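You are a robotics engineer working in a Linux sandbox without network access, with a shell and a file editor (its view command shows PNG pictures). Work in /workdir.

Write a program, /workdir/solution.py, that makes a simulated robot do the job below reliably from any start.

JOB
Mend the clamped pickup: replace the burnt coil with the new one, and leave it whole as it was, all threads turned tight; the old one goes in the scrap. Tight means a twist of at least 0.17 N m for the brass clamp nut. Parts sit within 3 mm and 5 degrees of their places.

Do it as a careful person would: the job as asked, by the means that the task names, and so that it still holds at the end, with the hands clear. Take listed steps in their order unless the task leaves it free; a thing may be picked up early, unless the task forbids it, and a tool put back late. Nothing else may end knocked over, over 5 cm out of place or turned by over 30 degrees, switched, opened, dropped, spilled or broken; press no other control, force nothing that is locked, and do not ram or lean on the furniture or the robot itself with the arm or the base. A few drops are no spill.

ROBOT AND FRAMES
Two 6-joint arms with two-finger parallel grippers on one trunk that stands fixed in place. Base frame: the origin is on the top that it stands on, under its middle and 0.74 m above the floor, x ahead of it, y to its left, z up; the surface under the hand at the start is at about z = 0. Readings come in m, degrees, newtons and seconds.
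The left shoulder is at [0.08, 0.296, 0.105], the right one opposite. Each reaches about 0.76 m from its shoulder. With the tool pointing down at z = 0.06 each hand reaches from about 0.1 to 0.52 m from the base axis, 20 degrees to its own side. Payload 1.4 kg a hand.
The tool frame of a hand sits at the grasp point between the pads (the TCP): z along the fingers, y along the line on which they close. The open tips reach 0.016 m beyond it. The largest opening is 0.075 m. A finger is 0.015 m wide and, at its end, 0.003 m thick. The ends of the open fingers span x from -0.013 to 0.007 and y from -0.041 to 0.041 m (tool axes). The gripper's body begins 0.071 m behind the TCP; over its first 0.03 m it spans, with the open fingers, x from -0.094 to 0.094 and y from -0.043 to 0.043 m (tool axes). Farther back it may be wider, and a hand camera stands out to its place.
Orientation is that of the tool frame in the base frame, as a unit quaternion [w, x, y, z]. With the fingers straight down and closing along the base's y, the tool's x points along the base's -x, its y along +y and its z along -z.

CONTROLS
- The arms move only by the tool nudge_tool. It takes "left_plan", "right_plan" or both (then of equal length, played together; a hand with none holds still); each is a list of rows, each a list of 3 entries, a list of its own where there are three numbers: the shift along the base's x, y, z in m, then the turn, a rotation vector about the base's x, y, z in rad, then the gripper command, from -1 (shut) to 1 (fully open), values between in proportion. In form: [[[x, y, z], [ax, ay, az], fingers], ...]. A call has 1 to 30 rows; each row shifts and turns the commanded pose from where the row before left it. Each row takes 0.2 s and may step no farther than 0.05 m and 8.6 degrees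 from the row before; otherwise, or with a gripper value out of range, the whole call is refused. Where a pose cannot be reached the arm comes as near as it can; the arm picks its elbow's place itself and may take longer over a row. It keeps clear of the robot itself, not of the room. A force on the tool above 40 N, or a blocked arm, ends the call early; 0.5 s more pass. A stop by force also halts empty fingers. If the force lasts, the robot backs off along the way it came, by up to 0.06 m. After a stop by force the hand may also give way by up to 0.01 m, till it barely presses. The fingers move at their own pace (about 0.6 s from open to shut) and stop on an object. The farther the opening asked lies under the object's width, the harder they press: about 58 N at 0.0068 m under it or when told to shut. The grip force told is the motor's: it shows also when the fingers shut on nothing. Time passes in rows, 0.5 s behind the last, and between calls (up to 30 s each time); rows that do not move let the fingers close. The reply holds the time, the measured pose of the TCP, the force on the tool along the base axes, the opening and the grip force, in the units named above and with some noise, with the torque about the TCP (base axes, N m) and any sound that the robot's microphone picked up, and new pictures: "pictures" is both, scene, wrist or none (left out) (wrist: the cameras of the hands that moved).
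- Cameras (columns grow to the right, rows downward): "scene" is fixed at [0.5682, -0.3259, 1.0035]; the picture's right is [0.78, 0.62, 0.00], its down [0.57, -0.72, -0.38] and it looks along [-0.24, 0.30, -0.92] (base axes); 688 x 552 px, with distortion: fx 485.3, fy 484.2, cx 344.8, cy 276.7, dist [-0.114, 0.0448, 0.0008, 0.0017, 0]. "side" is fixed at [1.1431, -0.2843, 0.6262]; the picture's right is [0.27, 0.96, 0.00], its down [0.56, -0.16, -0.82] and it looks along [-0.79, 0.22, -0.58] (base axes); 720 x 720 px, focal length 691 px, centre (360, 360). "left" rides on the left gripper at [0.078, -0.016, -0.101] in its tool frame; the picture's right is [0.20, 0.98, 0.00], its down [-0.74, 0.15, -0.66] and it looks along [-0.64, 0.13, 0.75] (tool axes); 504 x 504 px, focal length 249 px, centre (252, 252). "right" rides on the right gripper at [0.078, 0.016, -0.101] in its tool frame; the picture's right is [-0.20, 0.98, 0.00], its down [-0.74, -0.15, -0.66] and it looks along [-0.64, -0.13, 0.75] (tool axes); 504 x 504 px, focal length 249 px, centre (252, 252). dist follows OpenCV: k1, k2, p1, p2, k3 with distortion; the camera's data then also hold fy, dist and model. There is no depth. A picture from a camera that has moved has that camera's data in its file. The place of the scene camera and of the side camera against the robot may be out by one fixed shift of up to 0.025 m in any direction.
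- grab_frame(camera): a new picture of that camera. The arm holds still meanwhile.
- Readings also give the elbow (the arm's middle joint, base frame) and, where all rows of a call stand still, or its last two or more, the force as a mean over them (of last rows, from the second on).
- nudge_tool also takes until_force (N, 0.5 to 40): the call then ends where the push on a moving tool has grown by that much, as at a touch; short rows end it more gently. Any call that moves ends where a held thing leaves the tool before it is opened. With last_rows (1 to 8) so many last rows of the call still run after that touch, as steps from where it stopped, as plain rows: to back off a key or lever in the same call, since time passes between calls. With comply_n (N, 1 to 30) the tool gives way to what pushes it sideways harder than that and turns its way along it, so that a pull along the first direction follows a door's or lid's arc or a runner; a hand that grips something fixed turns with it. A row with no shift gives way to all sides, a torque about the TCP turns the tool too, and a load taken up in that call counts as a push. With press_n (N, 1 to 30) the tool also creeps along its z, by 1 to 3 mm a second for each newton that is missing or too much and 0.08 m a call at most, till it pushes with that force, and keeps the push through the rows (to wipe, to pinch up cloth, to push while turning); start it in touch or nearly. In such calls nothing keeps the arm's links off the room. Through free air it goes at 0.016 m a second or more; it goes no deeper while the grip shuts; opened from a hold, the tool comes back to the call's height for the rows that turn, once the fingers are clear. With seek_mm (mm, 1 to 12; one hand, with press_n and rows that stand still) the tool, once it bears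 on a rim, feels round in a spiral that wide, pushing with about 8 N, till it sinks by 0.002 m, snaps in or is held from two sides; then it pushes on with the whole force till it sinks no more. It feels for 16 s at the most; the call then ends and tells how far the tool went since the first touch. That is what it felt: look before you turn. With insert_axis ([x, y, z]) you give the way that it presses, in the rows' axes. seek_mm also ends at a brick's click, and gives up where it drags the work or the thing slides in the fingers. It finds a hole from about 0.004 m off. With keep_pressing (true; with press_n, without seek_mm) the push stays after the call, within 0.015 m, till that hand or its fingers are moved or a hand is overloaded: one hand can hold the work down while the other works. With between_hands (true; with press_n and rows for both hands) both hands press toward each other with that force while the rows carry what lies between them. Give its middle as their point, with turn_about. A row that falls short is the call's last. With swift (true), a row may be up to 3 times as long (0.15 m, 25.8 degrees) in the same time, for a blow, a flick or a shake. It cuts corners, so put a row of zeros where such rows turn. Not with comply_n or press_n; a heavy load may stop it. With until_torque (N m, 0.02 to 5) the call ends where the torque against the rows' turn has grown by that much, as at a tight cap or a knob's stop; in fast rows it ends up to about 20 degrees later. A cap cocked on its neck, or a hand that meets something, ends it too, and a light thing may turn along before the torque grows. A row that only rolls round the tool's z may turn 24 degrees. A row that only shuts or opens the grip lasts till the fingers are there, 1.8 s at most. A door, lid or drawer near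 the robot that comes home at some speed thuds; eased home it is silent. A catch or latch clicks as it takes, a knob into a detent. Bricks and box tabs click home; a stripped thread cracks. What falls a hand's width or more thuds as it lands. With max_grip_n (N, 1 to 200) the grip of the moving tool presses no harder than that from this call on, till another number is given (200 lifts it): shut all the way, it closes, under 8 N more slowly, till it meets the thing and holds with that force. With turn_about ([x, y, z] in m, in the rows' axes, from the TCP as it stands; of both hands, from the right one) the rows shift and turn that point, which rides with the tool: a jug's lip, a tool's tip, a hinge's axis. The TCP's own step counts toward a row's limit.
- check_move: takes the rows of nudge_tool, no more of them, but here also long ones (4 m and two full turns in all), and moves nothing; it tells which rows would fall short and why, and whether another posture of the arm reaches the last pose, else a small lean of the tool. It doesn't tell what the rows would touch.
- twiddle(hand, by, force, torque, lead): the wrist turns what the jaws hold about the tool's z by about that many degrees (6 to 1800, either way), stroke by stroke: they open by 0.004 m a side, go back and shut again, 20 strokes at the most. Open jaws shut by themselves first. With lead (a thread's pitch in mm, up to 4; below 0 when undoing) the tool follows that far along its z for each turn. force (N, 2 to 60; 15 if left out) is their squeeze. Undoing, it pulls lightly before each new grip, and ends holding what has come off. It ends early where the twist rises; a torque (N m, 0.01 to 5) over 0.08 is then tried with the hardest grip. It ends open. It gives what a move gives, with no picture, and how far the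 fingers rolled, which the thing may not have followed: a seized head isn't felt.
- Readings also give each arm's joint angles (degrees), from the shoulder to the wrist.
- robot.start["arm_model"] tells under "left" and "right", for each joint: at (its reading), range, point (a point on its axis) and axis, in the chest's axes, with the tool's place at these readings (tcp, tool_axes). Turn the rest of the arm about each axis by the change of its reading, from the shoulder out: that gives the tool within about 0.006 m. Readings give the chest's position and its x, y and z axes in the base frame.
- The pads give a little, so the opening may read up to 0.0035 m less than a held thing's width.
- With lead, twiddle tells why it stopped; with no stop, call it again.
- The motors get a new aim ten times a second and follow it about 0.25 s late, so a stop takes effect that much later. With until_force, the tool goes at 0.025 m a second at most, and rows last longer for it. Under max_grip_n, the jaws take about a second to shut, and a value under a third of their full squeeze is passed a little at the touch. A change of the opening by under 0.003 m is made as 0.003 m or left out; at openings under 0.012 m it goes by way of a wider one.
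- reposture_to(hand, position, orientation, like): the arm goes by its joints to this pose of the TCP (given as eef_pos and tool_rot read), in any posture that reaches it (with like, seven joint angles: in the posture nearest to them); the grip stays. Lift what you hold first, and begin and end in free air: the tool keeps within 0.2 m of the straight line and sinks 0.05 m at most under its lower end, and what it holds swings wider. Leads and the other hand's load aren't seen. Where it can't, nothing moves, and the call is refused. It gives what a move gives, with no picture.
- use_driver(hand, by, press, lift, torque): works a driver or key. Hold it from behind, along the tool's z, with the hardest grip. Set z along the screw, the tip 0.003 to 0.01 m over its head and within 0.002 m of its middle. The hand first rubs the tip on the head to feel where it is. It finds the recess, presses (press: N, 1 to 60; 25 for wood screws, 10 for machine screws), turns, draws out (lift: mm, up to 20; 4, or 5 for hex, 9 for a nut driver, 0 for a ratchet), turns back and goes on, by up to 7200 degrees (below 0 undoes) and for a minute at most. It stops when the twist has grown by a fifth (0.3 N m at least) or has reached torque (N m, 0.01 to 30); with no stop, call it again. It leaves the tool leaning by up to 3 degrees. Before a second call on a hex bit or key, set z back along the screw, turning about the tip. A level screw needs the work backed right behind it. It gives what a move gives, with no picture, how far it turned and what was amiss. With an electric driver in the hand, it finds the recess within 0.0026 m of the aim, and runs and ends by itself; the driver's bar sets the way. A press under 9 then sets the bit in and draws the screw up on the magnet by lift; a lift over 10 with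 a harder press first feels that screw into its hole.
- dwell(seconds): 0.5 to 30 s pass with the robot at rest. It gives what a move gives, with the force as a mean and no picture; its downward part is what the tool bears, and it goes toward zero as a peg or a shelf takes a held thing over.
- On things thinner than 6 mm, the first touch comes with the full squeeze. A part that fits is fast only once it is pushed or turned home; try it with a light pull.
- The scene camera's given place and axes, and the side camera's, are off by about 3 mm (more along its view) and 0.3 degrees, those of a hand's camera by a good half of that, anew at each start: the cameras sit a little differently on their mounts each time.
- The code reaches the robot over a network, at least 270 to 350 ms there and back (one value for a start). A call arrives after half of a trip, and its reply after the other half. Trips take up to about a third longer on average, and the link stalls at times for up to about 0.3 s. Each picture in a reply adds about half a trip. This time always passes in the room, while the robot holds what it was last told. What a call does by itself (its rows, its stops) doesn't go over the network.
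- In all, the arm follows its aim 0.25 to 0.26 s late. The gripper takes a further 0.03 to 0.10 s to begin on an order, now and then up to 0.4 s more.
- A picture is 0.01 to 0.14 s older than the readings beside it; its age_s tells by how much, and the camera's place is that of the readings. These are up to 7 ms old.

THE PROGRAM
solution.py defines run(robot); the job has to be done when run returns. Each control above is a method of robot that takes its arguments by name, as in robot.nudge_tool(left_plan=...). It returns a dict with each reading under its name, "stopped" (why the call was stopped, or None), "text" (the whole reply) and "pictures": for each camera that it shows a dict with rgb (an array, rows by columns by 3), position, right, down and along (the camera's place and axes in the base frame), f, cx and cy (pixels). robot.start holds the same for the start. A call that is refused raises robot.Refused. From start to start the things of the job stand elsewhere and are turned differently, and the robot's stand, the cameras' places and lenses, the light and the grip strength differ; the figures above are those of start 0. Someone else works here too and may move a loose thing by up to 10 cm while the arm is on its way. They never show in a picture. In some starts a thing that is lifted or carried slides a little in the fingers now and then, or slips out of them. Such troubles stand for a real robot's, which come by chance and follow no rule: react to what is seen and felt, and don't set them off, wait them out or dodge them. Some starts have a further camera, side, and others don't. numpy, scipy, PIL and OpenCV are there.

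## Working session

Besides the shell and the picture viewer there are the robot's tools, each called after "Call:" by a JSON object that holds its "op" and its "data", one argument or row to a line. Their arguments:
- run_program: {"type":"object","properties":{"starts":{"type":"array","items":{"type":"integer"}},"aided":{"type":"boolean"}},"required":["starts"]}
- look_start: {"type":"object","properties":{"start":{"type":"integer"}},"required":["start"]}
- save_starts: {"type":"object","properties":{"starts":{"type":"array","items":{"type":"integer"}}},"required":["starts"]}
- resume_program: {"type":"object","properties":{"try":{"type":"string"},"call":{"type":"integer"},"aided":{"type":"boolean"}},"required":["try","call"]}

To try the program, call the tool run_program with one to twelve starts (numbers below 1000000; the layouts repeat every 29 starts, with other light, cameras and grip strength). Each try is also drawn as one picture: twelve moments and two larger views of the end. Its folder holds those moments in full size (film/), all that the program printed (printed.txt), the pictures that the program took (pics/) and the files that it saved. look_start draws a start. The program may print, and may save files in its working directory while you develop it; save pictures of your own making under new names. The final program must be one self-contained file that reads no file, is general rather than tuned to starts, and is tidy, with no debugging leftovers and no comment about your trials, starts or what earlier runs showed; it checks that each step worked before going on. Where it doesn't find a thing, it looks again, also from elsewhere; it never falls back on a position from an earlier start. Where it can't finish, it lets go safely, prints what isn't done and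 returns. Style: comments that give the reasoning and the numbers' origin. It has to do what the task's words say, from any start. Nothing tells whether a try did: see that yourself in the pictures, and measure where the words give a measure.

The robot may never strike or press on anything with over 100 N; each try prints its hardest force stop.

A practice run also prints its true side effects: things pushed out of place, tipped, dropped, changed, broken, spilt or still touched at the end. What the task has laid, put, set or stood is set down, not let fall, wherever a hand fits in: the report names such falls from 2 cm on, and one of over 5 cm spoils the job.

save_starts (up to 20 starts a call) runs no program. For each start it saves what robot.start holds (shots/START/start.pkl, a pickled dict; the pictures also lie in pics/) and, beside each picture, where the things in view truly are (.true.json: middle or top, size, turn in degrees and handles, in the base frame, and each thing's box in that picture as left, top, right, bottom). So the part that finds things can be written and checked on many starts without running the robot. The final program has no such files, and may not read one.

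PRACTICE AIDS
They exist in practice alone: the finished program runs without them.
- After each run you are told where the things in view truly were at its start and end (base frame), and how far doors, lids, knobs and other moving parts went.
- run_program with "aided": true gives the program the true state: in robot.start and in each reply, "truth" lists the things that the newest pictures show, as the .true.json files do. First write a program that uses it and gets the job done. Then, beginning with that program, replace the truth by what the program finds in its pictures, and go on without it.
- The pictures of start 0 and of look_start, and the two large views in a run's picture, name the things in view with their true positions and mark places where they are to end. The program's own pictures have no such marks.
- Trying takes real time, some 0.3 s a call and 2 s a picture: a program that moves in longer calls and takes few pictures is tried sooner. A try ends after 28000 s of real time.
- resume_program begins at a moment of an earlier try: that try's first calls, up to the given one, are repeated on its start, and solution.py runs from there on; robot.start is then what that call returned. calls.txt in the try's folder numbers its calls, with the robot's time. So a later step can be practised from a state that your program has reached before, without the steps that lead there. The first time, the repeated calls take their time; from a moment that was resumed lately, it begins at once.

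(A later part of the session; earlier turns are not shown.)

View /workdir/runs/050_start235/film.png

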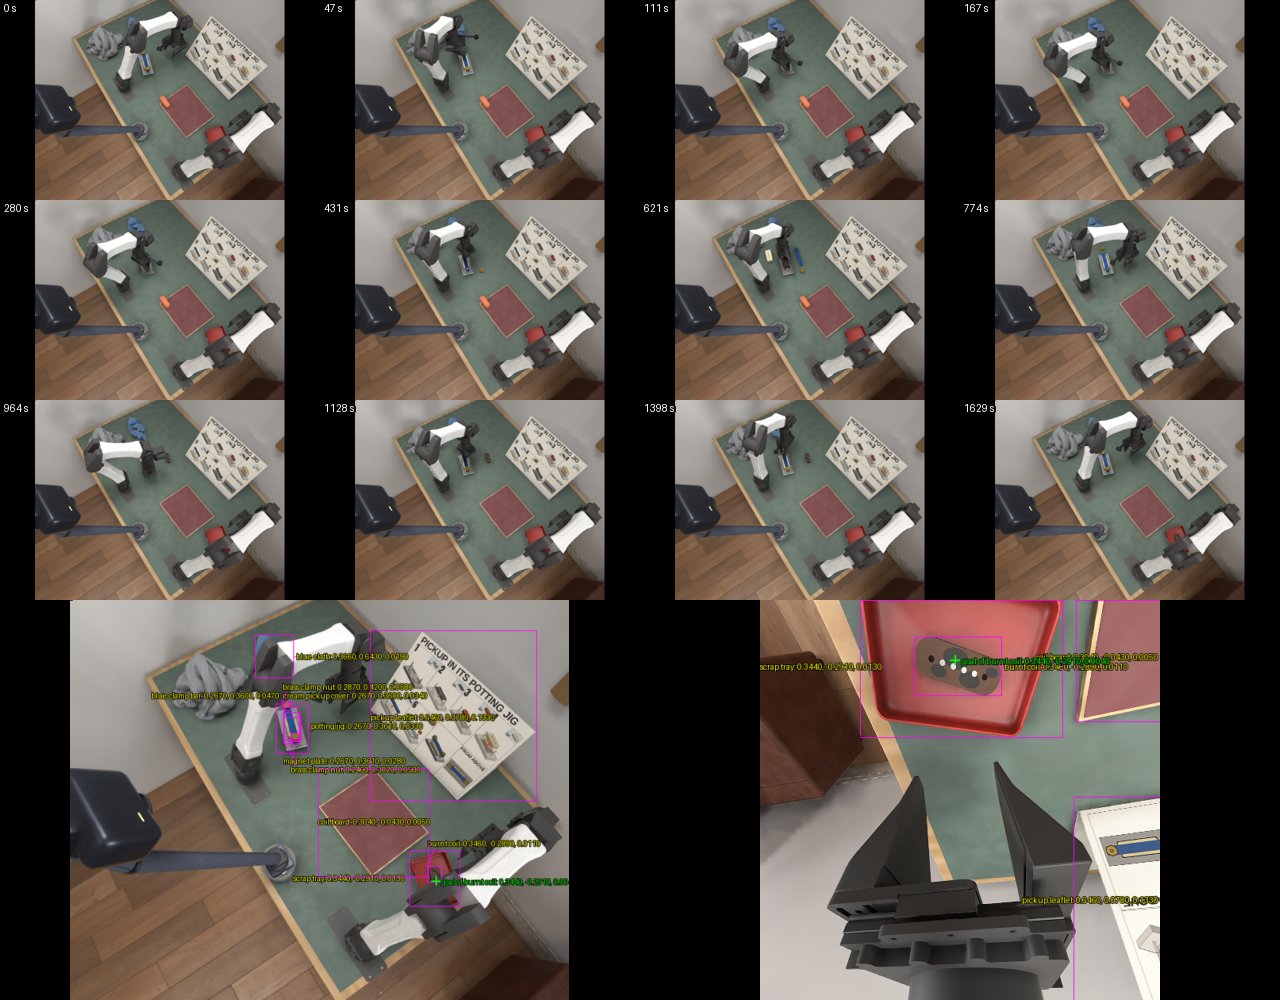

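View /workdir/runs/050_start236/film.png

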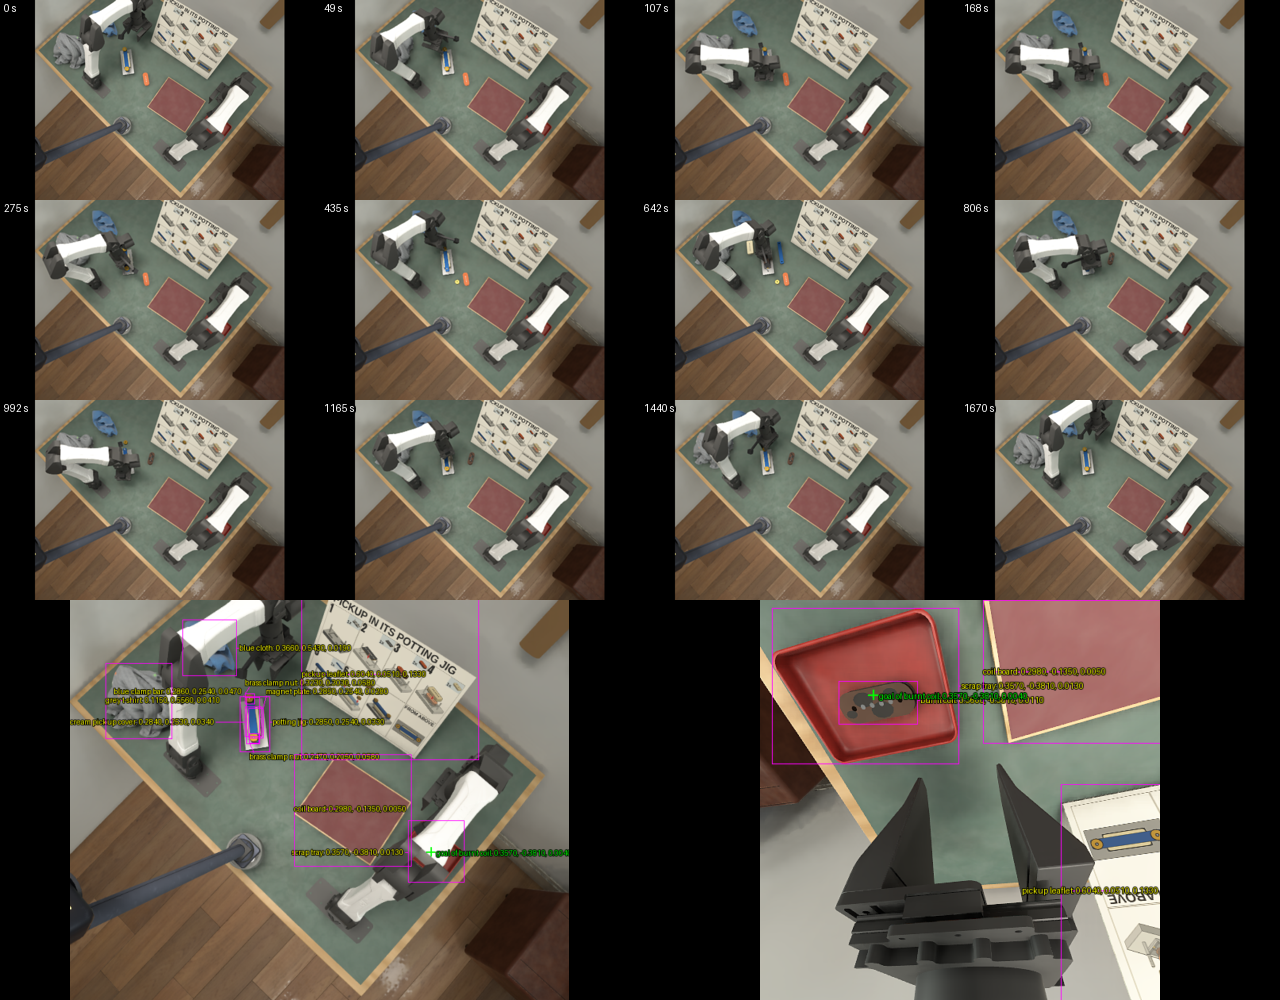

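```bash
cd /workdir && ls runs/050_start235 runs/050_start235/film && ls runs/050_start235/pics | wc -l && head -c 1500 runs/050_start235/calls.txt && grep -c . runs/050_start235/calls.txt
```

```text
runs/050_start235:
calls.txt
film
film.png
pics
printed.txt
solution.py

runs/050_start235/film:
00_0s.png
01_47s.png
02_111s.png
03_167s.png
04_280s.png
05_431s.png
06_621s.png
07_774s.png
08_964s.png
09_1128s.png
10_1398s.png
11_1629s.png
336
1 0.2 s grab_frame
2 2.3 s check_move
3 5.1 s nudge_tool
4 7.2 s nudge_tool
5 7.5 s grab_frame
6 8.7 s check_move
7 10.2 s nudge_tool
8 10.5 s grab_frame
9 11.3 s check_move
10 17.7 s nudge_tool
11 18.1 s grab_frame
12 23.0 s nudge_tool
13 23.3 s grab_frame
14 27.9 s nudge_tool
15 28.2 s grab_frame
16 29.2 s check_move
17 36.0 s nudge_tool
18 37.0 s nudge_tool
19 37.3 s grab_frame
20 42.2 s nudge_tool
21 42.5 s grab_frame
22 47.4 s nudge_tool
23 47.7 s grab_frame
24 48.8 s check_move
25 55.6 s nudge_tool
26 62.0 s nudge_tool
27 62.3 s grab_frame
28 64.1 s nudge_tool
29 64.4 s grab_frame
30 65.9 s nudge_tool
31 67.7 s nudge_tool
32 74.3 s nudge_tool
33 75.7 s nudge_tool
34 82.4 s nudge_tool
35 82.7 s grab_frame
36 84.2 s nudge_tool
37 85.8 s nudge_tool
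38 92.4 s nudge_tool
39 93.9 s nudge_tool
40 100.5 s nudge_tool
41 100.8 s grab_frame
42 102.3 s nudge_tool
43 104.3 s nudge_tool
44 111.0 s nudge_tool
45 112.3 s nudge_tool
46 119.0 s nudge_tool
47 119.3 s grab_frame
48 120.9 s nudge_tool
49 122.9 s nudge_tool
50 129.5 s nudge_tool
51 131.3 s nudge_tool
52 137.9 s nudge_tool
53 138.2 s grab_frame
54 139.8 s nudge_tool
55 142.0 s nudge_tool
56 148.6 s nudge_tool
57 150.1 s nudge_tool
58 156.7 s nudge_tool
59 157.0 s grab_frame
60 158.5 s nudge_tool
61 160.5 s nudge_tool
62 167.2 s nudge_tool
63 168.6 s nudge_tool
64 175.2 s nudge_tool
65 175.5 s grab_frame
66 177.0 s nudge_tool
67 178.3 s nudge_tool
68 180.3 s nudge_tool
69 187.0 s nudge_tool
70 188.4 s nudge_tool
71 195.0 s nud816
```

```bash
cd /workdir && cat > coilcheck.py <<'EOF'
import sys, glob, os, cv2, numpy as np
rows=[]
for s in (235,236,237,238):
    d=f"runs/050_start{s}"
    files=sorted(f for f in glob.glob(d+"/pics/*.png") if "scene" not in f and "side" not in f)
    area=[]
    for f in files:
        im=cv2.imread(f).astype(float)+4
        b,g,r=im[...,0],im[...,1],im[...,2]
        area.append(int(((r/g>1.35)&(r/g<2.3)&(b/g<0.8)&(r>150)).sum()))
    area=np.array(area)
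    print(s,len(files),[(os.path.basename(f)[:3],a) for f,a in zip(files,area) if a>1500][-25:])
EOF
python3 coilcheck.py
```

```text
235 154 [('307', np.int64(4834)), ('310', np.int64(5230)), ('314', np.int64(4077)), ('317', np.int64(4585)), ('322', np.int64(5085)), ('325', np.int64(5288)), ('327', np.int64(3532)), ('330', np.int64(5947)), ('334', np.int64(2812)), ('360', np.int64(2085))]
236 156 [('019', np.int64(2417)), ('036', np.int64(1885)), ('038', np.int64(2086)), ('049', np.int64(2131)), ('060', np.int64(2160)), ('068', np.int64(2097)), ('076', np.int64(2149)), ('085', np.int64(2124)), ('093', np.int64(2116)), ('101', np.int64(2122)), ('109', np.int64(2126)), ('117', np.int64(2113)), ('124', np.int64(2086)), ('131', np.int64(2109)), ('138', np.int64(2144)), ('142', np.int64(1985)), ('146', np.int64(1912)), ('312', np.int64(3508)), ('315', np.int64(3396)), ('320', np.int64(2989)), ('324', np.int64(3769)), ('330', np.int64(3214)), ('335', np.int64(3442)), ('337', np.int64(3036)), ('340', np.int64(3679))]
237 156 [('035', np.int64(1611)), ('301', np.int64(2562)), ('305', np.int64(2569)), ('313', np.int64(2441)), ('316', np.int64(4453)), ('321', np.int64(5102)), ('325', np.int64(4093)), ('329', np.int64(3328)), ('336', np.int64(3718)), ('339', np.int64(4853)), ('347', np.int64(3064)), ('350', np.int64(1859)), ('355', np.int64(1877)), ('360', np.int64(1893)), ('365', np.int64(1879)), ('370', np.int64(1852)), ('376', np.int64(2120)), ('378', np.int64(2623)), ('381', np.int64(3543))]
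238 149 [('014', np.int64(1656)), ('036', np.int64(2742)), ('049', np.int64(2103)), ('086', np.int64(1503)), ('094', np.int64(1503)), ('134', np.int64(2029)), ('141', np.int64(1953)), ('146', np.int64(1912)), ('150', np.int64(3117)), ('154', np.int64(3552)), ('277', np.int64(1705)), ('328', np.int64(4944)), ('332', np.int64(3694)), ('337', np.int64(2386)), ('340', np.int64(3936)), ('344', np.int64(3820)), ('349', np.int64(3345)), ('352', np.int64(3422)), ('355', np.int64(2813))]
```

```bash
cd /workdir && cat > coilcheck2.py <<'EOF'
import glob, os, cv2, numpy as np
rows=[]
for s,first in ((235,325),(236,335),(237,370),(238,349)):
    d=f"runs/050_start{s}"
    files=sorted(f for f in glob.glob(d+"/pics/*.png") if "scene" not in f and "side" not in f and int(os.path.basename(f)[:3])>=first)[:7]
    tiles=[]
    for f in files:
        im=cv2.resize(cv2.imread(f),(252,252),interpolation=cv2.INTER_AREA)
        cv2.putText(im,f"{s}:{os.path.basename(f)[:3]}",(4,16),0,0.5,(0,255,255),1)
        tiles.append(im)
    rows.append(np.hstack(tiles))
cv2.imwrite("coil_seated.png",np.vstack(rows))
EOF
python3 coilcheck2.py
```

```text
(no output)
```

View /workdir/coil_seated.png

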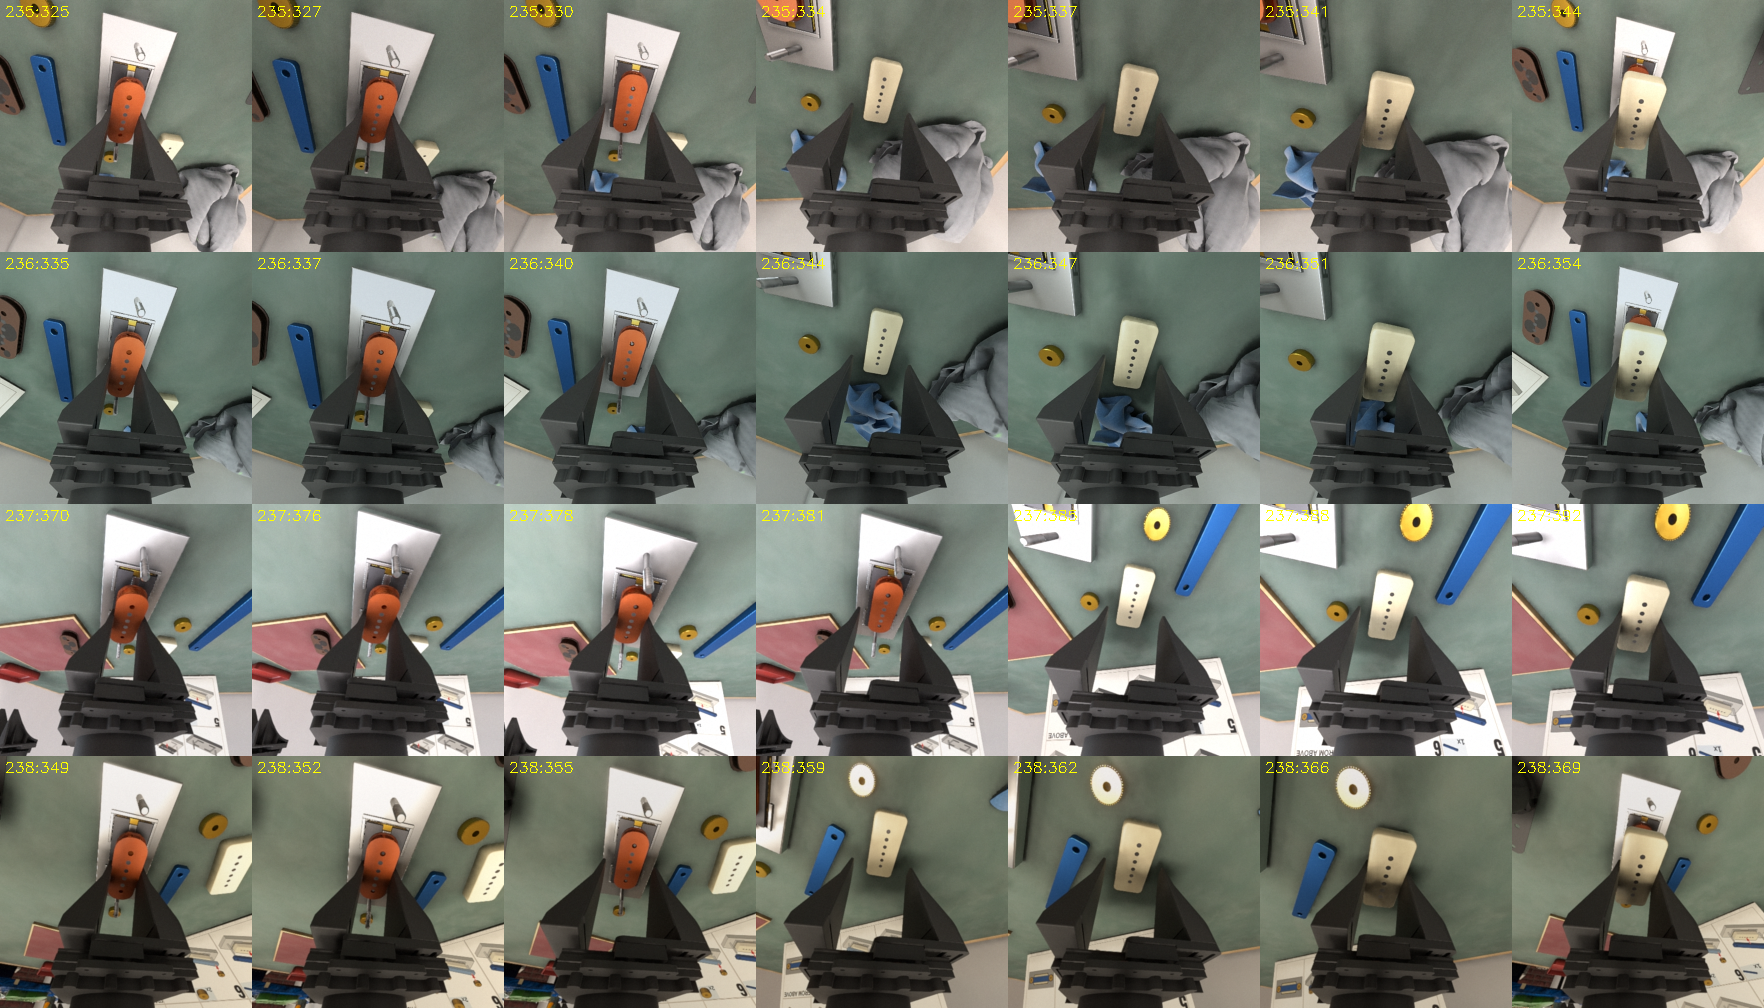

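Call:
{"op": "run_program", "data": {
  "starts": [240,241,242,243,244,245,246,247,248,249]
}}

```text
start 240: the program ran to its end; ended at 1642 s after 785 calls; force stops 0; side effects: none; picture: runs/051_start240/film.png
truly, at the start (base frame, m): potting jig middle [0.184, -0.13, 0.033], turned -6.0 degrees; magnet plate middle [0.184, -0.13, 0.028], turned -6.0 degrees; new coil middle [0.555, -0.076, 0.016], turned -56.0 degrees; cream pickup cover middle [0.184, -0.13, 0.034], turned -6.0 degrees; blue clamp bar middle [0.184, -0.13, 0.048], turned -6.0 degrees; brass clamp nut middle [0.123, -0.123, 0.059], turned -6.0 degrees; brass clamp nut middle [0.246, -0.137, 0.059], turned -6.0 degrees; scrap top [0.735, 0.104, 0.004], turned 24.0 degrees; pickup leaflet middle [0.356, 0.361, 0.133], turned -2.0 degrees; coil board middle [0.468, 0.003, 0.005], turned -13.0 degrees; scrap tray middle [0.735, 0.104, 0.013], turned 24.0 degrees
truly, at the end (base frame, m): potting jig middle [0.184, -0.13, 0.033], turned -7.0 degrees; magnet plate middle [0.184, -0.131, 0.028], turned -7.0 degrees; new coil middle [0.184, -0.131, 0.031], turned 173.0 degrees; cream pickup cover middle [0.183, -0.131, 0.034], turned -7.0 degrees; blue clamp bar middle [0.183, -0.129, 0.047], turned -7.0 degrees; brass clamp nut middle [0.122, -0.122, 0.058], turned 42.0 degrees; brass clamp nut middle [0.245, -0.138, 0.058], turned 56.0 degrees; burnt coil middle [0.725, 0.088, 0.011], turned 50.0 degrees; scrap top [0.735, 0.104, 0.004], turned 24.0 degrees; pickup leaflet middle [0.356, 0.361, 0.133], turned -2.0 degrees; coil board middle [0.468, 0.003, 0.005], turned -13.0 degrees; scrap tray middle [0.735, 0.104, 0.013], turned 24.0 degrees
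The pickup is mended, and the burnt coil is in the scrap.

start 241: the program ran to its end; ended at 799 s after 409 calls; force stops 0; side effects: none; picture: runs/051_start241/film.png
truly, at the start (base frame, m): potting jig middle [0.192, 0.206, 0.033], turned -78.0 degrees; magnet plate middle [0.192, 0.206, 0.028], turned -78.0 degrees; new coil middle [0.167, -0.127, 0.016], turned 126.0 degrees; cream pickup cover middle [0.192, 0.206, 0.034], turned -78.0 degrees; blue clamp bar middle [0.192, 0.206, 0.048], turned -78.0 degrees; brass clamp nut middle [0.179, 0.267, 0.059], turned -78.0 degrees; brass clamp nut middle [0.205, 0.146, 0.059], turned -78.0 degrees; scrap top [0.39, -0.318, 0.004], turned -70.0 degrees; scrap tray middle [0.39, -0.318, 0.013], turned -70.0 degrees; pickup leaflet middle [0.57, 0.03, 0.133], turned -79.0 degrees; coil board middle [0.239, -0.05, 0.005], turned -86.0 degrees; blue cloth middle [0.316, 0.593, 0.019], its own corners [[0.266, 0.58, 0.001], [0.328, 0.505, 0.001], [0.335, 0.526, 0.063], [0.356, 0.731, 0.001]], 24% lying open
truly, at the end (base frame, m): potting jig middle [0.203, 0.214, 0.033], turned -88.0 degrees; magnet plate middle [0.203, 0.213, 0.028], turned -89.0 degrees; new coil middle [0.16, -0.105, 0.016], turned 123.0 degrees; cream pickup cover middle [0.285, 0.345, 0.009], turned -43.0 degrees; blue clamp bar middle [0.344, 0.195, 0.005], turned -88.0 degrees; brass clamp nut middle [0.303, 0.27, 0.006], turned 98.0 degrees; brass clamp nut middle [0.287, 0.193, 0.006], turned 132.0 degrees; burnt coil middle [0.209, 0.018, 0.016], turned -88.0 degrees; scrap top [0.39, -0.318, 0.004], turned -70.0 degrees; scrap tray middle [0.39, -0.318, 0.013], turned -70.0 degrees; pickup leaflet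 middle [0.57, 0.03, 0.133], turned -79.0 degrees; coil board middle [0.239, -0.05, 0.005], turned -86.0 degrees; blue cloth middle [0.316, 0.593, 0.019], its own corners [[0.266, 0.58, 0.001], [0.328, 0.505, 0.001], [0.335, 0.526, 0.063], [0.356, 0.731, 0.001]], 24% lying open
Trying again: the new coil slipped out of the fingers.
Trying again: the left arm cannot reach where it has to go.
Trying again: the left arm cannot reach where it has to go.
Trying again: the left arm cannot reach where it has to go.
Trying again: the left arm cannot reach where it has to go.
Trying again: the left arm cannot reach where it has to go.
Trying again: the left arm cannot reach where it has to go.
Stopped: the left arm cannot reach where it has to go. Not done: fitting the new coil, fitting the cover, fitting the clamp bar, fitting the clamp nut, fitting the clamp nut, tightening the nuts, scrapping the burnt coil.

start 242: the program ran to its end; ended at 1589 s after 794 calls; force stops 0; side effects: none; picture: runs/051_start242/film.png
truly, at the start (base frame, m): potting jig middle [0.204, 0.176, 0.033], turned -124.0 degrees; magnet plate middle [0.204, 0.176, 0.028], turned -124.0 degrees; new coil middle [0.257, -0.134, 0.016], turned 178.0 degrees; cream pickup cover middle [0.204, 0.176, 0.034], turned -124.0 degrees; blue clamp bar middle [0.204, 0.176, 0.048], turned -124.0 degrees; brass clamp nut middle [0.239, 0.227, 0.059], turned -124.0 degrees; brass clamp nut middle [0.17, 0.125, 0.059], turned -124.0 degrees; scrap top [0.405, -0.354, 0.004], turned -90.0 degrees; scrap tray middle [0.405, -0.354, 0.013], turned -90.0 degrees; coil board middle [0.302, -0.1, 0.005], turned -102.0 degrees; blue cloth middle [0.366, 0.543, 0.019], its own corners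 [[0.316, 0.53, 0.001], [0.378, 0.455, 0.001], [0.385, 0.476, 0.063], [0.406, 0.681, 0.001]], 24% lying open; pickup leaflet middle [0.611, 0.092, 0.133], turned -83.0 degrees; grey t-shirt middle [0.115, 0.556, 0.041], its own corners (two of the hem, then the upper outer ends) [[-0.021, 0.6, 0.002], [0.115, 0.574, 0.001], [0.029, 0.479, 0.003], [0.045, 0.635, 0.001]], the middle of its top edge [0.254, 0.547, 0.009], 13% lying open
truly, at the end (base frame, m): potting jig middle [0.203, 0.177, 0.033], turned -124.0 degrees; magnet plate middle [0.204, 0.177, 0.028], turned -124.0 degrees; cream pickup cover middle [0.206, 0.177, 0.034], turned -124.0 degrees; blue clamp bar middle [0.205, 0.177, 0.047], turned -124.0 degrees; brass clamp nut middle [0.238, 0.228, 0.058], turned -117.0 degrees; brass clamp nut middle [0.169, 0.126, 0.058], turned -97.0 degrees; burnt coil middle [0.406, -0.355, 0.011], turned 97.0 degrees; scrap top [0.405, -0.354, 0.004], turned -91.0 degrees; scrap tray middle [0.405, -0.354, 0.013], turned -91.0 degrees; coil board middle [0.302, -0.1, 0.005], turned -102.0 degrees; blue cloth middle [0.366, 0.543, 0.019], its own corners [[0.316, 0.53, 0.001], [0.378, 0.455, 0.001], [0.385, 0.476, 0.063], [0.406, 0.681, 0.001]], 24% lying open; pickup leaflet middle [0.611, 0.092, 0.133], turned -83.0 degrees; grey t-shirt middle [0.115, 0.556, 0.041], its own corners (two of the hem, then the upper outer ends) [[-0.021, 0.6, 0.002], [0.115, 0.574, 0.001], [0.029, 0.479, 0.003], [0.045, 0.635, 0.001]], the middle of its top edge [0.254, 0.547, 0.009], 13% lying open
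Trying again: the left hand was stopped on its way.
The pickup is mended, and the burnt coil is in the scrap.

start 243: the simulator could not run this start; take another

start 244: the program ran to its end; ended at 1744 s after 875 calls; force stops 0; side effects: none; picture: runs/051_start244/film.png
truly, at the start (base frame, m): potting jig middle [0.313, 0.27, 0.033], turned -112.0 degrees; magnet plate middle [0.313, 0.27, 0.028], turned -112.0 degrees; new coil middle [0.29, 0.109, 0.013], turned 15.0 degrees; cream pickup cover middle [0.313, 0.27, 0.034], turned -112.0 degrees; blue clamp bar middle [0.313, 0.27, 0.048], turned -112.0 degrees; brass clamp nut middle [0.336, 0.328, 0.059], turned -112.0 degrees; brass clamp nut middle [0.29, 0.213, 0.059], turned -112.0 degrees; scrap top [0.417, -0.264, 0.004], turned -89.0 degrees; scrap tray middle [0.417, -0.264, 0.013], turned -89.0 degrees; pickup leaflet middle [0.62, 0.077, 0.133], turned -97.0 degrees; coil board middle [0.295, -0.03, 0.005], turned -90.0 degrees; blue cloth middle [0.366, 0.643, 0.019], its own corners [[0.316, 0.63, 0.001], [0.378, 0.555, 0.001], [0.385, 0.576, 0.063], [0.406, 0.781, 0.001]], 24% lying open
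truly, at the end (base frame, m): potting jig middle [0.313, 0.27, 0.033], turned -112.0 degrees; magnet plate middle [0.313, 0.269, 0.028], turned -112.0 degrees; new coil middle [0.313, 0.269, 0.031], turned 68.0 degrees; cream pickup cover middle [0.312, 0.269, 0.034], turned -113.0 degrees; blue clamp bar middle [0.314, 0.271, 0.047], turned -112.0 degrees; brass clamp nut middle [0.336, 0.328, 0.058], turned -115.0 degrees; brass clamp nut middle [0.29, 0.213, 0.058], turned -51.0 degrees; burnt coil middle [0.41, -0.264, 0.011], turned -99.0 degrees; scrap top [0.41, -0.264, 0.004], turned -89.0 degrees; scrap tray middle [0.41, -0.264, 0.013], turned -89.0 degrees; pickup leaflet middle [0.62, 0.077, 0.133], turned -97.0 degrees; coil board middle [0.295, -0.03, 0.005], turned -90.0 degrees; blue cloth middle [0.366, 0.643, 0.019], its own corners [[0.316, 0.63, 0.001], [0.378, 0.555, 0.001], [0.385, 0.576, 0.063], [0.406, 0.781, 0.001]], 24% lying open
The pickup is mended, and the burnt coil is in the scrap.

start 245: the program ran to its end; ended at 1748 s after 874 calls; force stops 0; side effects: none; picture: runs/051_start245/film.png
truly, at the start (base frame, m): potting jig middle [0.237, 0.123, 0.033], turned -130.0 degrees; magnet plate middle [0.237, 0.123, 0.028], turned -130.0 degrees; new coil middle [0.245, -0.166, 0.016], turned 142.0 degrees; cream pickup cover middle [0.237, 0.123, 0.034], turned -130.0 degrees; blue clamp bar middle [0.237, 0.123, 0.048], turned -130.0 degrees; brass clamp nut middle [0.277, 0.171, 0.059], turned -130.0 degrees; brass clamp nut middle [0.198, 0.076, 0.059], turned -130.0 degrees; scrap top [0.411, -0.396, 0.004], turned -100.0 degrees; scrap tray middle [0.411, -0.396, 0.013], turned -100.0 degrees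; coil board middle [0.297, -0.15, 0.005], turned -90.0 degrees; blue cloth middle [0.366, 0.543, 0.019], its own corners [[0.316, 0.53, 0.001], [0.378, 0.455, 0.001], [0.385, 0.476, 0.063], [0.406, 0.681, 0.001]], 24% lying open; pickup leaflet middle [0.63, 0.064, 0.133], turned -88.0 degrees; grey t-shirt middle [0.115, 0.556, 0.041], its own corners (two of the hem, then the upper outer ends) [[-0.021, 0.6, 0.002], [0.115, 0.574, 0.001], [0.029, 0.479, 0.003], [0.045, 0.635, 0.001]], the middle of its top edge [0.254, 0.547, 0.009], 13% lying open
truly, at the end (base frame, m): potting jig middle [0.236, 0.124, 0.033], turned -130.0 degrees; magnet plate middle [0.237, 0.124, 0.028], turned -130.0 degrees; cream pickup cover middle [0.237, 0.126, 0.034], turned -130.0 degrees; blue clamp bar middle [0.237, 0.124, 0.047], turned -130.0 degrees; brass clamp nut middle [0.276, 0.172, 0.058], turned -132.0 degrees; brass clamp nut middle [0.196, 0.077, 0.058], turned -117.0 degrees; burnt coil middle [0.408, -0.396, 0.011], turned 91.0 degrees; scrap top [0.411, -0.395, 0.004], turned -100.0 degrees; scrap tray middle [0.411, -0.395, 0.013], turned -100.0 degrees; coil board middle [0.297, -0.15, 0.005], turned -90.0 degrees; blue cloth middle [0.366, 0.543, 0.019], its own corners [[0.316, 0.53, 0.001], [0.378, 0.455, 0.001], [0.385, 0.476, 0.063], [0.406, 0.681, 0.001]], 24% lying open; pickup leaflet middle [0.63, 0.064, 0.133], turned -88.0 degrees; grey t-shirt middle [0.115, 0.556, 0.041], its own corners (two of the hem, then the upper outer ends) [[-0.021, 0.6, 0.002], [0.115, 0.574, 0.001], [0.029, 0.479, 0.003], [0.045, 0.635, 0.001]], the middle of its top edge [0.254, 0.547, 0.009], 13% lying open
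The pickup is mended, and the burnt coil is in the scrap.

start 246: the program ran to its end; ended at 1588 s after 781 calls; force stops 0; side effects: none; picture: runs/051_start246/film.png
truly, at the start (base frame, m): potting jig middle [0.286, 0.309, 0.033], turned -85.0 degrees; magnet plate middle [0.286, 0.309, 0.028], turned -85.0 degrees; new coil middle [0.252, 0.058, 0.016], turned 12.0 degrees; cream pickup cover middle [0.286, 0.309, 0.034], turned -85.0 degrees; blue clamp bar middle [0.286, 0.309, 0.048], turned -85.0 degrees; brass clamp nut middle [0.281, 0.37, 0.059], turned -85.0 degrees; brass clamp nut middle [0.291, 0.247, 0.059], turned -85.0 degrees; scrap top [0.302, -0.204, 0.004], turned -92.0 degrees; scrap tray middle [0.302, -0.204, 0.013], turned -92.0 degrees; pickup leaflet middle [0.568, 0.199, 0.133], turned -78.0 degrees; coil board middle [0.247, 0.042, 0.005], turned -105.0 degrees; blue cloth middle [0.316, 0.693, 0.019], its own corners [[0.266, 0.68, 0.001], [0.328, 0.605, 0.001], [0.335, 0.626, 0.063], [0.356, 0.831, 0.001]], 24% lying open
truly, at the end (base frame, m): potting jig middle [0.286, 0.309, 0.033], turned -85.0 degrees; magnet plate middle [0.285, 0.309, 0.028], turned -85.0 degrees; new coil middle [0.285, 0.309, 0.031], turned -85.0 degrees; cream pickup cover middle [0.286, 0.309, 0.034], turned -85.0 degrees; blue clamp bar middle [0.287, 0.309, 0.047], turned -85.0 degrees; brass clamp nut middle [0.28, 0.37, 0.058], turned -147.0 degrees; brass clamp nut middle [0.291, 0.247, 0.058], turned -71.0 degrees; burnt coil middle [0.306, -0.201, 0.011], turned 86.0 degrees; scrap top [0.302, -0.204, 0.004], turned -92.0 degrees; scrap tray middle [0.302, -0.204, 0.013], turned -92.0 degrees; pickup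 leaflet middle [0.568, 0.199, 0.133], turned -78.0 degrees; coil board middle [0.247, 0.042, 0.005], turned -105.0 degrees; blue cloth middle [0.316, 0.693, 0.019], its own corners [[0.266, 0.68, 0.001], [0.328, 0.605, 0.001], [0.335, 0.626, 0.063], [0.356, 0.831, 0.001]], 24% lying open
Trying again: the clamp nut slipped out of the fingers.
The pickup is mended, and the burnt coil is in the scrap.

start 247: the program ran to its end; ended at 1632 s after 773 calls; force stops 0; side effects: none; picture: runs/051_start247/film.png
truly, at the start (base frame, m): potting jig middle [0.304, -0.177, 0.033], turned 48.0 degrees; magnet plate middle [0.304, -0.177, 0.028], turned 48.0 degrees; new coil middle [0.454, 0.004, 0.016], turned 71.0 degrees; cream pickup cover middle [0.304, -0.177, 0.034], turned 48.0 degrees; blue clamp bar middle [0.304, -0.177, 0.048], turned 48.0 degrees; brass clamp nut middle [0.263, -0.223, 0.059], turned 48.0 degrees; brass clamp nut middle [0.346, -0.131, 0.059], turned 48.0 degrees; scrap top [0.782, 0.051, 0.004], turned 4.0 degrees; pickup leaflet middle [0.441, 0.325, 0.133], turned -11.0 degrees; coil board middle [0.53, -0.005, 0.005], turned 0.0 degrees; scrap tray middle [0.782, 0.051, 0.013], turned 4.0 degrees
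truly, at the end (base frame, m): potting jig middle [0.304, -0.177, 0.033], turned 48.0 degrees; magnet plate middle [0.304, -0.177, 0.028], turned 48.0 degrees; cream pickup cover middle [0.304, -0.179, 0.034], turned 48.0 degrees; blue clamp bar middle [0.305, -0.178, 0.047], turned 48.0 degrees; brass clamp nut middle [0.263, -0.223, 0.058], turned 6.0 degrees; brass clamp nut middle [0.346, -0.131, 0.058], turned -4.0 degrees; burnt coil middle [0.768, 0.041, 0.011], turned -105.0 degrees; scrap top [0.782, 0.051, 0.004], turned 4.0 degrees; pickup leaflet middle [0.441, 0.325, 0.133], turned -11.0 degrees; coil board middle [0.53, -0.005, 0.005], turned 0.0 degrees; scrap tray middle [0.782, 0.051, 0.013], turned 4.0 degrees
The pickup is mended, and the burnt coil is in the scrap.

start 248: the program ran to its end; ended at 1914 s after 1097 calls; force stops 0; side effects: none; picture: runs/051_start248/film.png
truly, at the start (base frame, m): potting jig middle [0.219, 0.247, 0.033], turned -38.0 degrees; magnet plate middle [0.219, 0.247, 0.028], turned -38.0 degrees; new coil middle [0.229, 0.036, 0.016], turned 35.0 degrees; cream pickup cover middle [0.219, 0.247, 0.034], turned -38.0 degrees; blue clamp bar middle [0.219, 0.247, 0.048], turned -38.0 degrees; brass clamp nut middle [0.17, 0.285, 0.059], turned -38.0 degrees; brass clamp nut middle [0.268, 0.208, 0.059], turned -38.0 degrees; scrap top [0.273, -0.234, 0.004], turned -83.0 degrees; pickup leaflet middle [0.563, 0.205, 0.133], turned -84.0 degrees; scrap tray middle [0.273, -0.234, 0.013], turned -83.0 degrees; coil board middle [0.243, 0.0, 0.005], turned -90.0 degrees; blue cloth middle [0.316, 0.693, 0.019], its own corners [[0.266, 0.68, 0.001], [0.328, 0.605, 0.001], [0.335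, 0.626, 0.063], [0.356, 0.831, 0.001]], 24% lying open
truly, at the end (base frame, m): potting jig middle [0.22, 0.247, 0.033], turned -39.0 degrees; magnet plate middle [0.219, 0.247, 0.028], turned -39.0 degrees; new coil middle [0.219, 0.247, 0.031], turned -39.0 degrees; cream pickup cover middle [0.219, 0.247, 0.034], turned -39.0 degrees; blue clamp bar middle [0.221, 0.247, 0.047], turned -39.0 degrees; brass clamp nut middle [0.172, 0.286, 0.058], turned 115.0 degrees; brass clamp nut middle [0.268, 0.208, 0.058], turned 0.0 degrees; burnt coil middle [0.282, -0.231, 0.011], turned 92.0 degrees; scrap top [0.273, -0.234, 0.004], turned -83.0 degrees; scrap tray middle [0.273, -0.234, 0.013], turned -83.0 degrees; pickup leaflet middle [0.563, 0.205, 0.133], turned -84.0 degrees; coil board middle [0.243, 0.0, 0.005], turned -90.0 degrees; blue cloth middle [0.316, 0.693, 0.019], its own corners [[0.266, 0.68, 0.001], [0.328, 0.605, 0.001], [0.335, 0.626, 0.063], [0.356, 0.831, 0.001]], 24% lying open
The pickup is mended, and the burnt coil is in the scrap.

start 249: the program ran to its end; ended at 1697 s after 790 calls; force stops 0; side effects: none; picture: runs/051_start249/film.png
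truly, at the start (base frame, m): potting jig middle [0.266, -0.18, 0.033], turned -23.0 degrees; magnet plate middle [0.266, -0.18, 0.028], turned -23.0 degrees; new coil middle [0.403, -0.053, 0.016], turned 124.0 degrees; cream pickup cover middle [0.266, -0.18, 0.034], turned -23.0 degrees; blue clamp bar middle [0.266, -0.18, 0.048], turned -23.0 degrees; brass clamp nut middle [0.209, -0.155, 0.059], turned -23.0 degrees; brass clamp nut middle [0.323, -0.204, 0.059], turned -23.0 degrees; scrap top [0.78, 0.054, 0.004], turned 0.0 degrees; pickup leaflet middle [0.398, 0.34, 0.133], turned -6.0 degrees; coil board middle [0.528, 0.004, 0.005], turned 1.0 degrees; scrap tray middle [0.78, 0.054, 0.013], turned 0.0 degrees
truly, at the end (base frame, m): potting jig middle [0.266, -0.18, 0.033], turned -23.0 degrees; magnet plate middle [0.266, -0.179, 0.028], turned -24.0 degrees; new coil middle [0.266, -0.18, 0.031], turned -24.0 degrees; cream pickup cover middle [0.266, -0.179, 0.034], turned -23.0 degrees; blue clamp bar middle [0.265, -0.179, 0.047], turned -24.0 degrees; brass clamp nut middle [0.209, -0.155, 0.058], turned 9.0 degrees; brass clamp nut middle [0.323, -0.204, 0.058], turned 34.0 degrees; burnt coil middle [0.748, 0.044, 0.011], turned -91.0 degrees; scrap top [0.773, 0.056, 0.004], turned -1.0 degrees; pickup leaflet middle [0.398, 0.34, 0.133], turned -6.0 degrees; coil board middle [0.528, 0.004, 0.005], turned 1.0 degrees; scrap tray middle [0.773, 0.056, 0.013], turned -1.0 degrees
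The pickup is mended, and the burnt coil is in the scrap.
```

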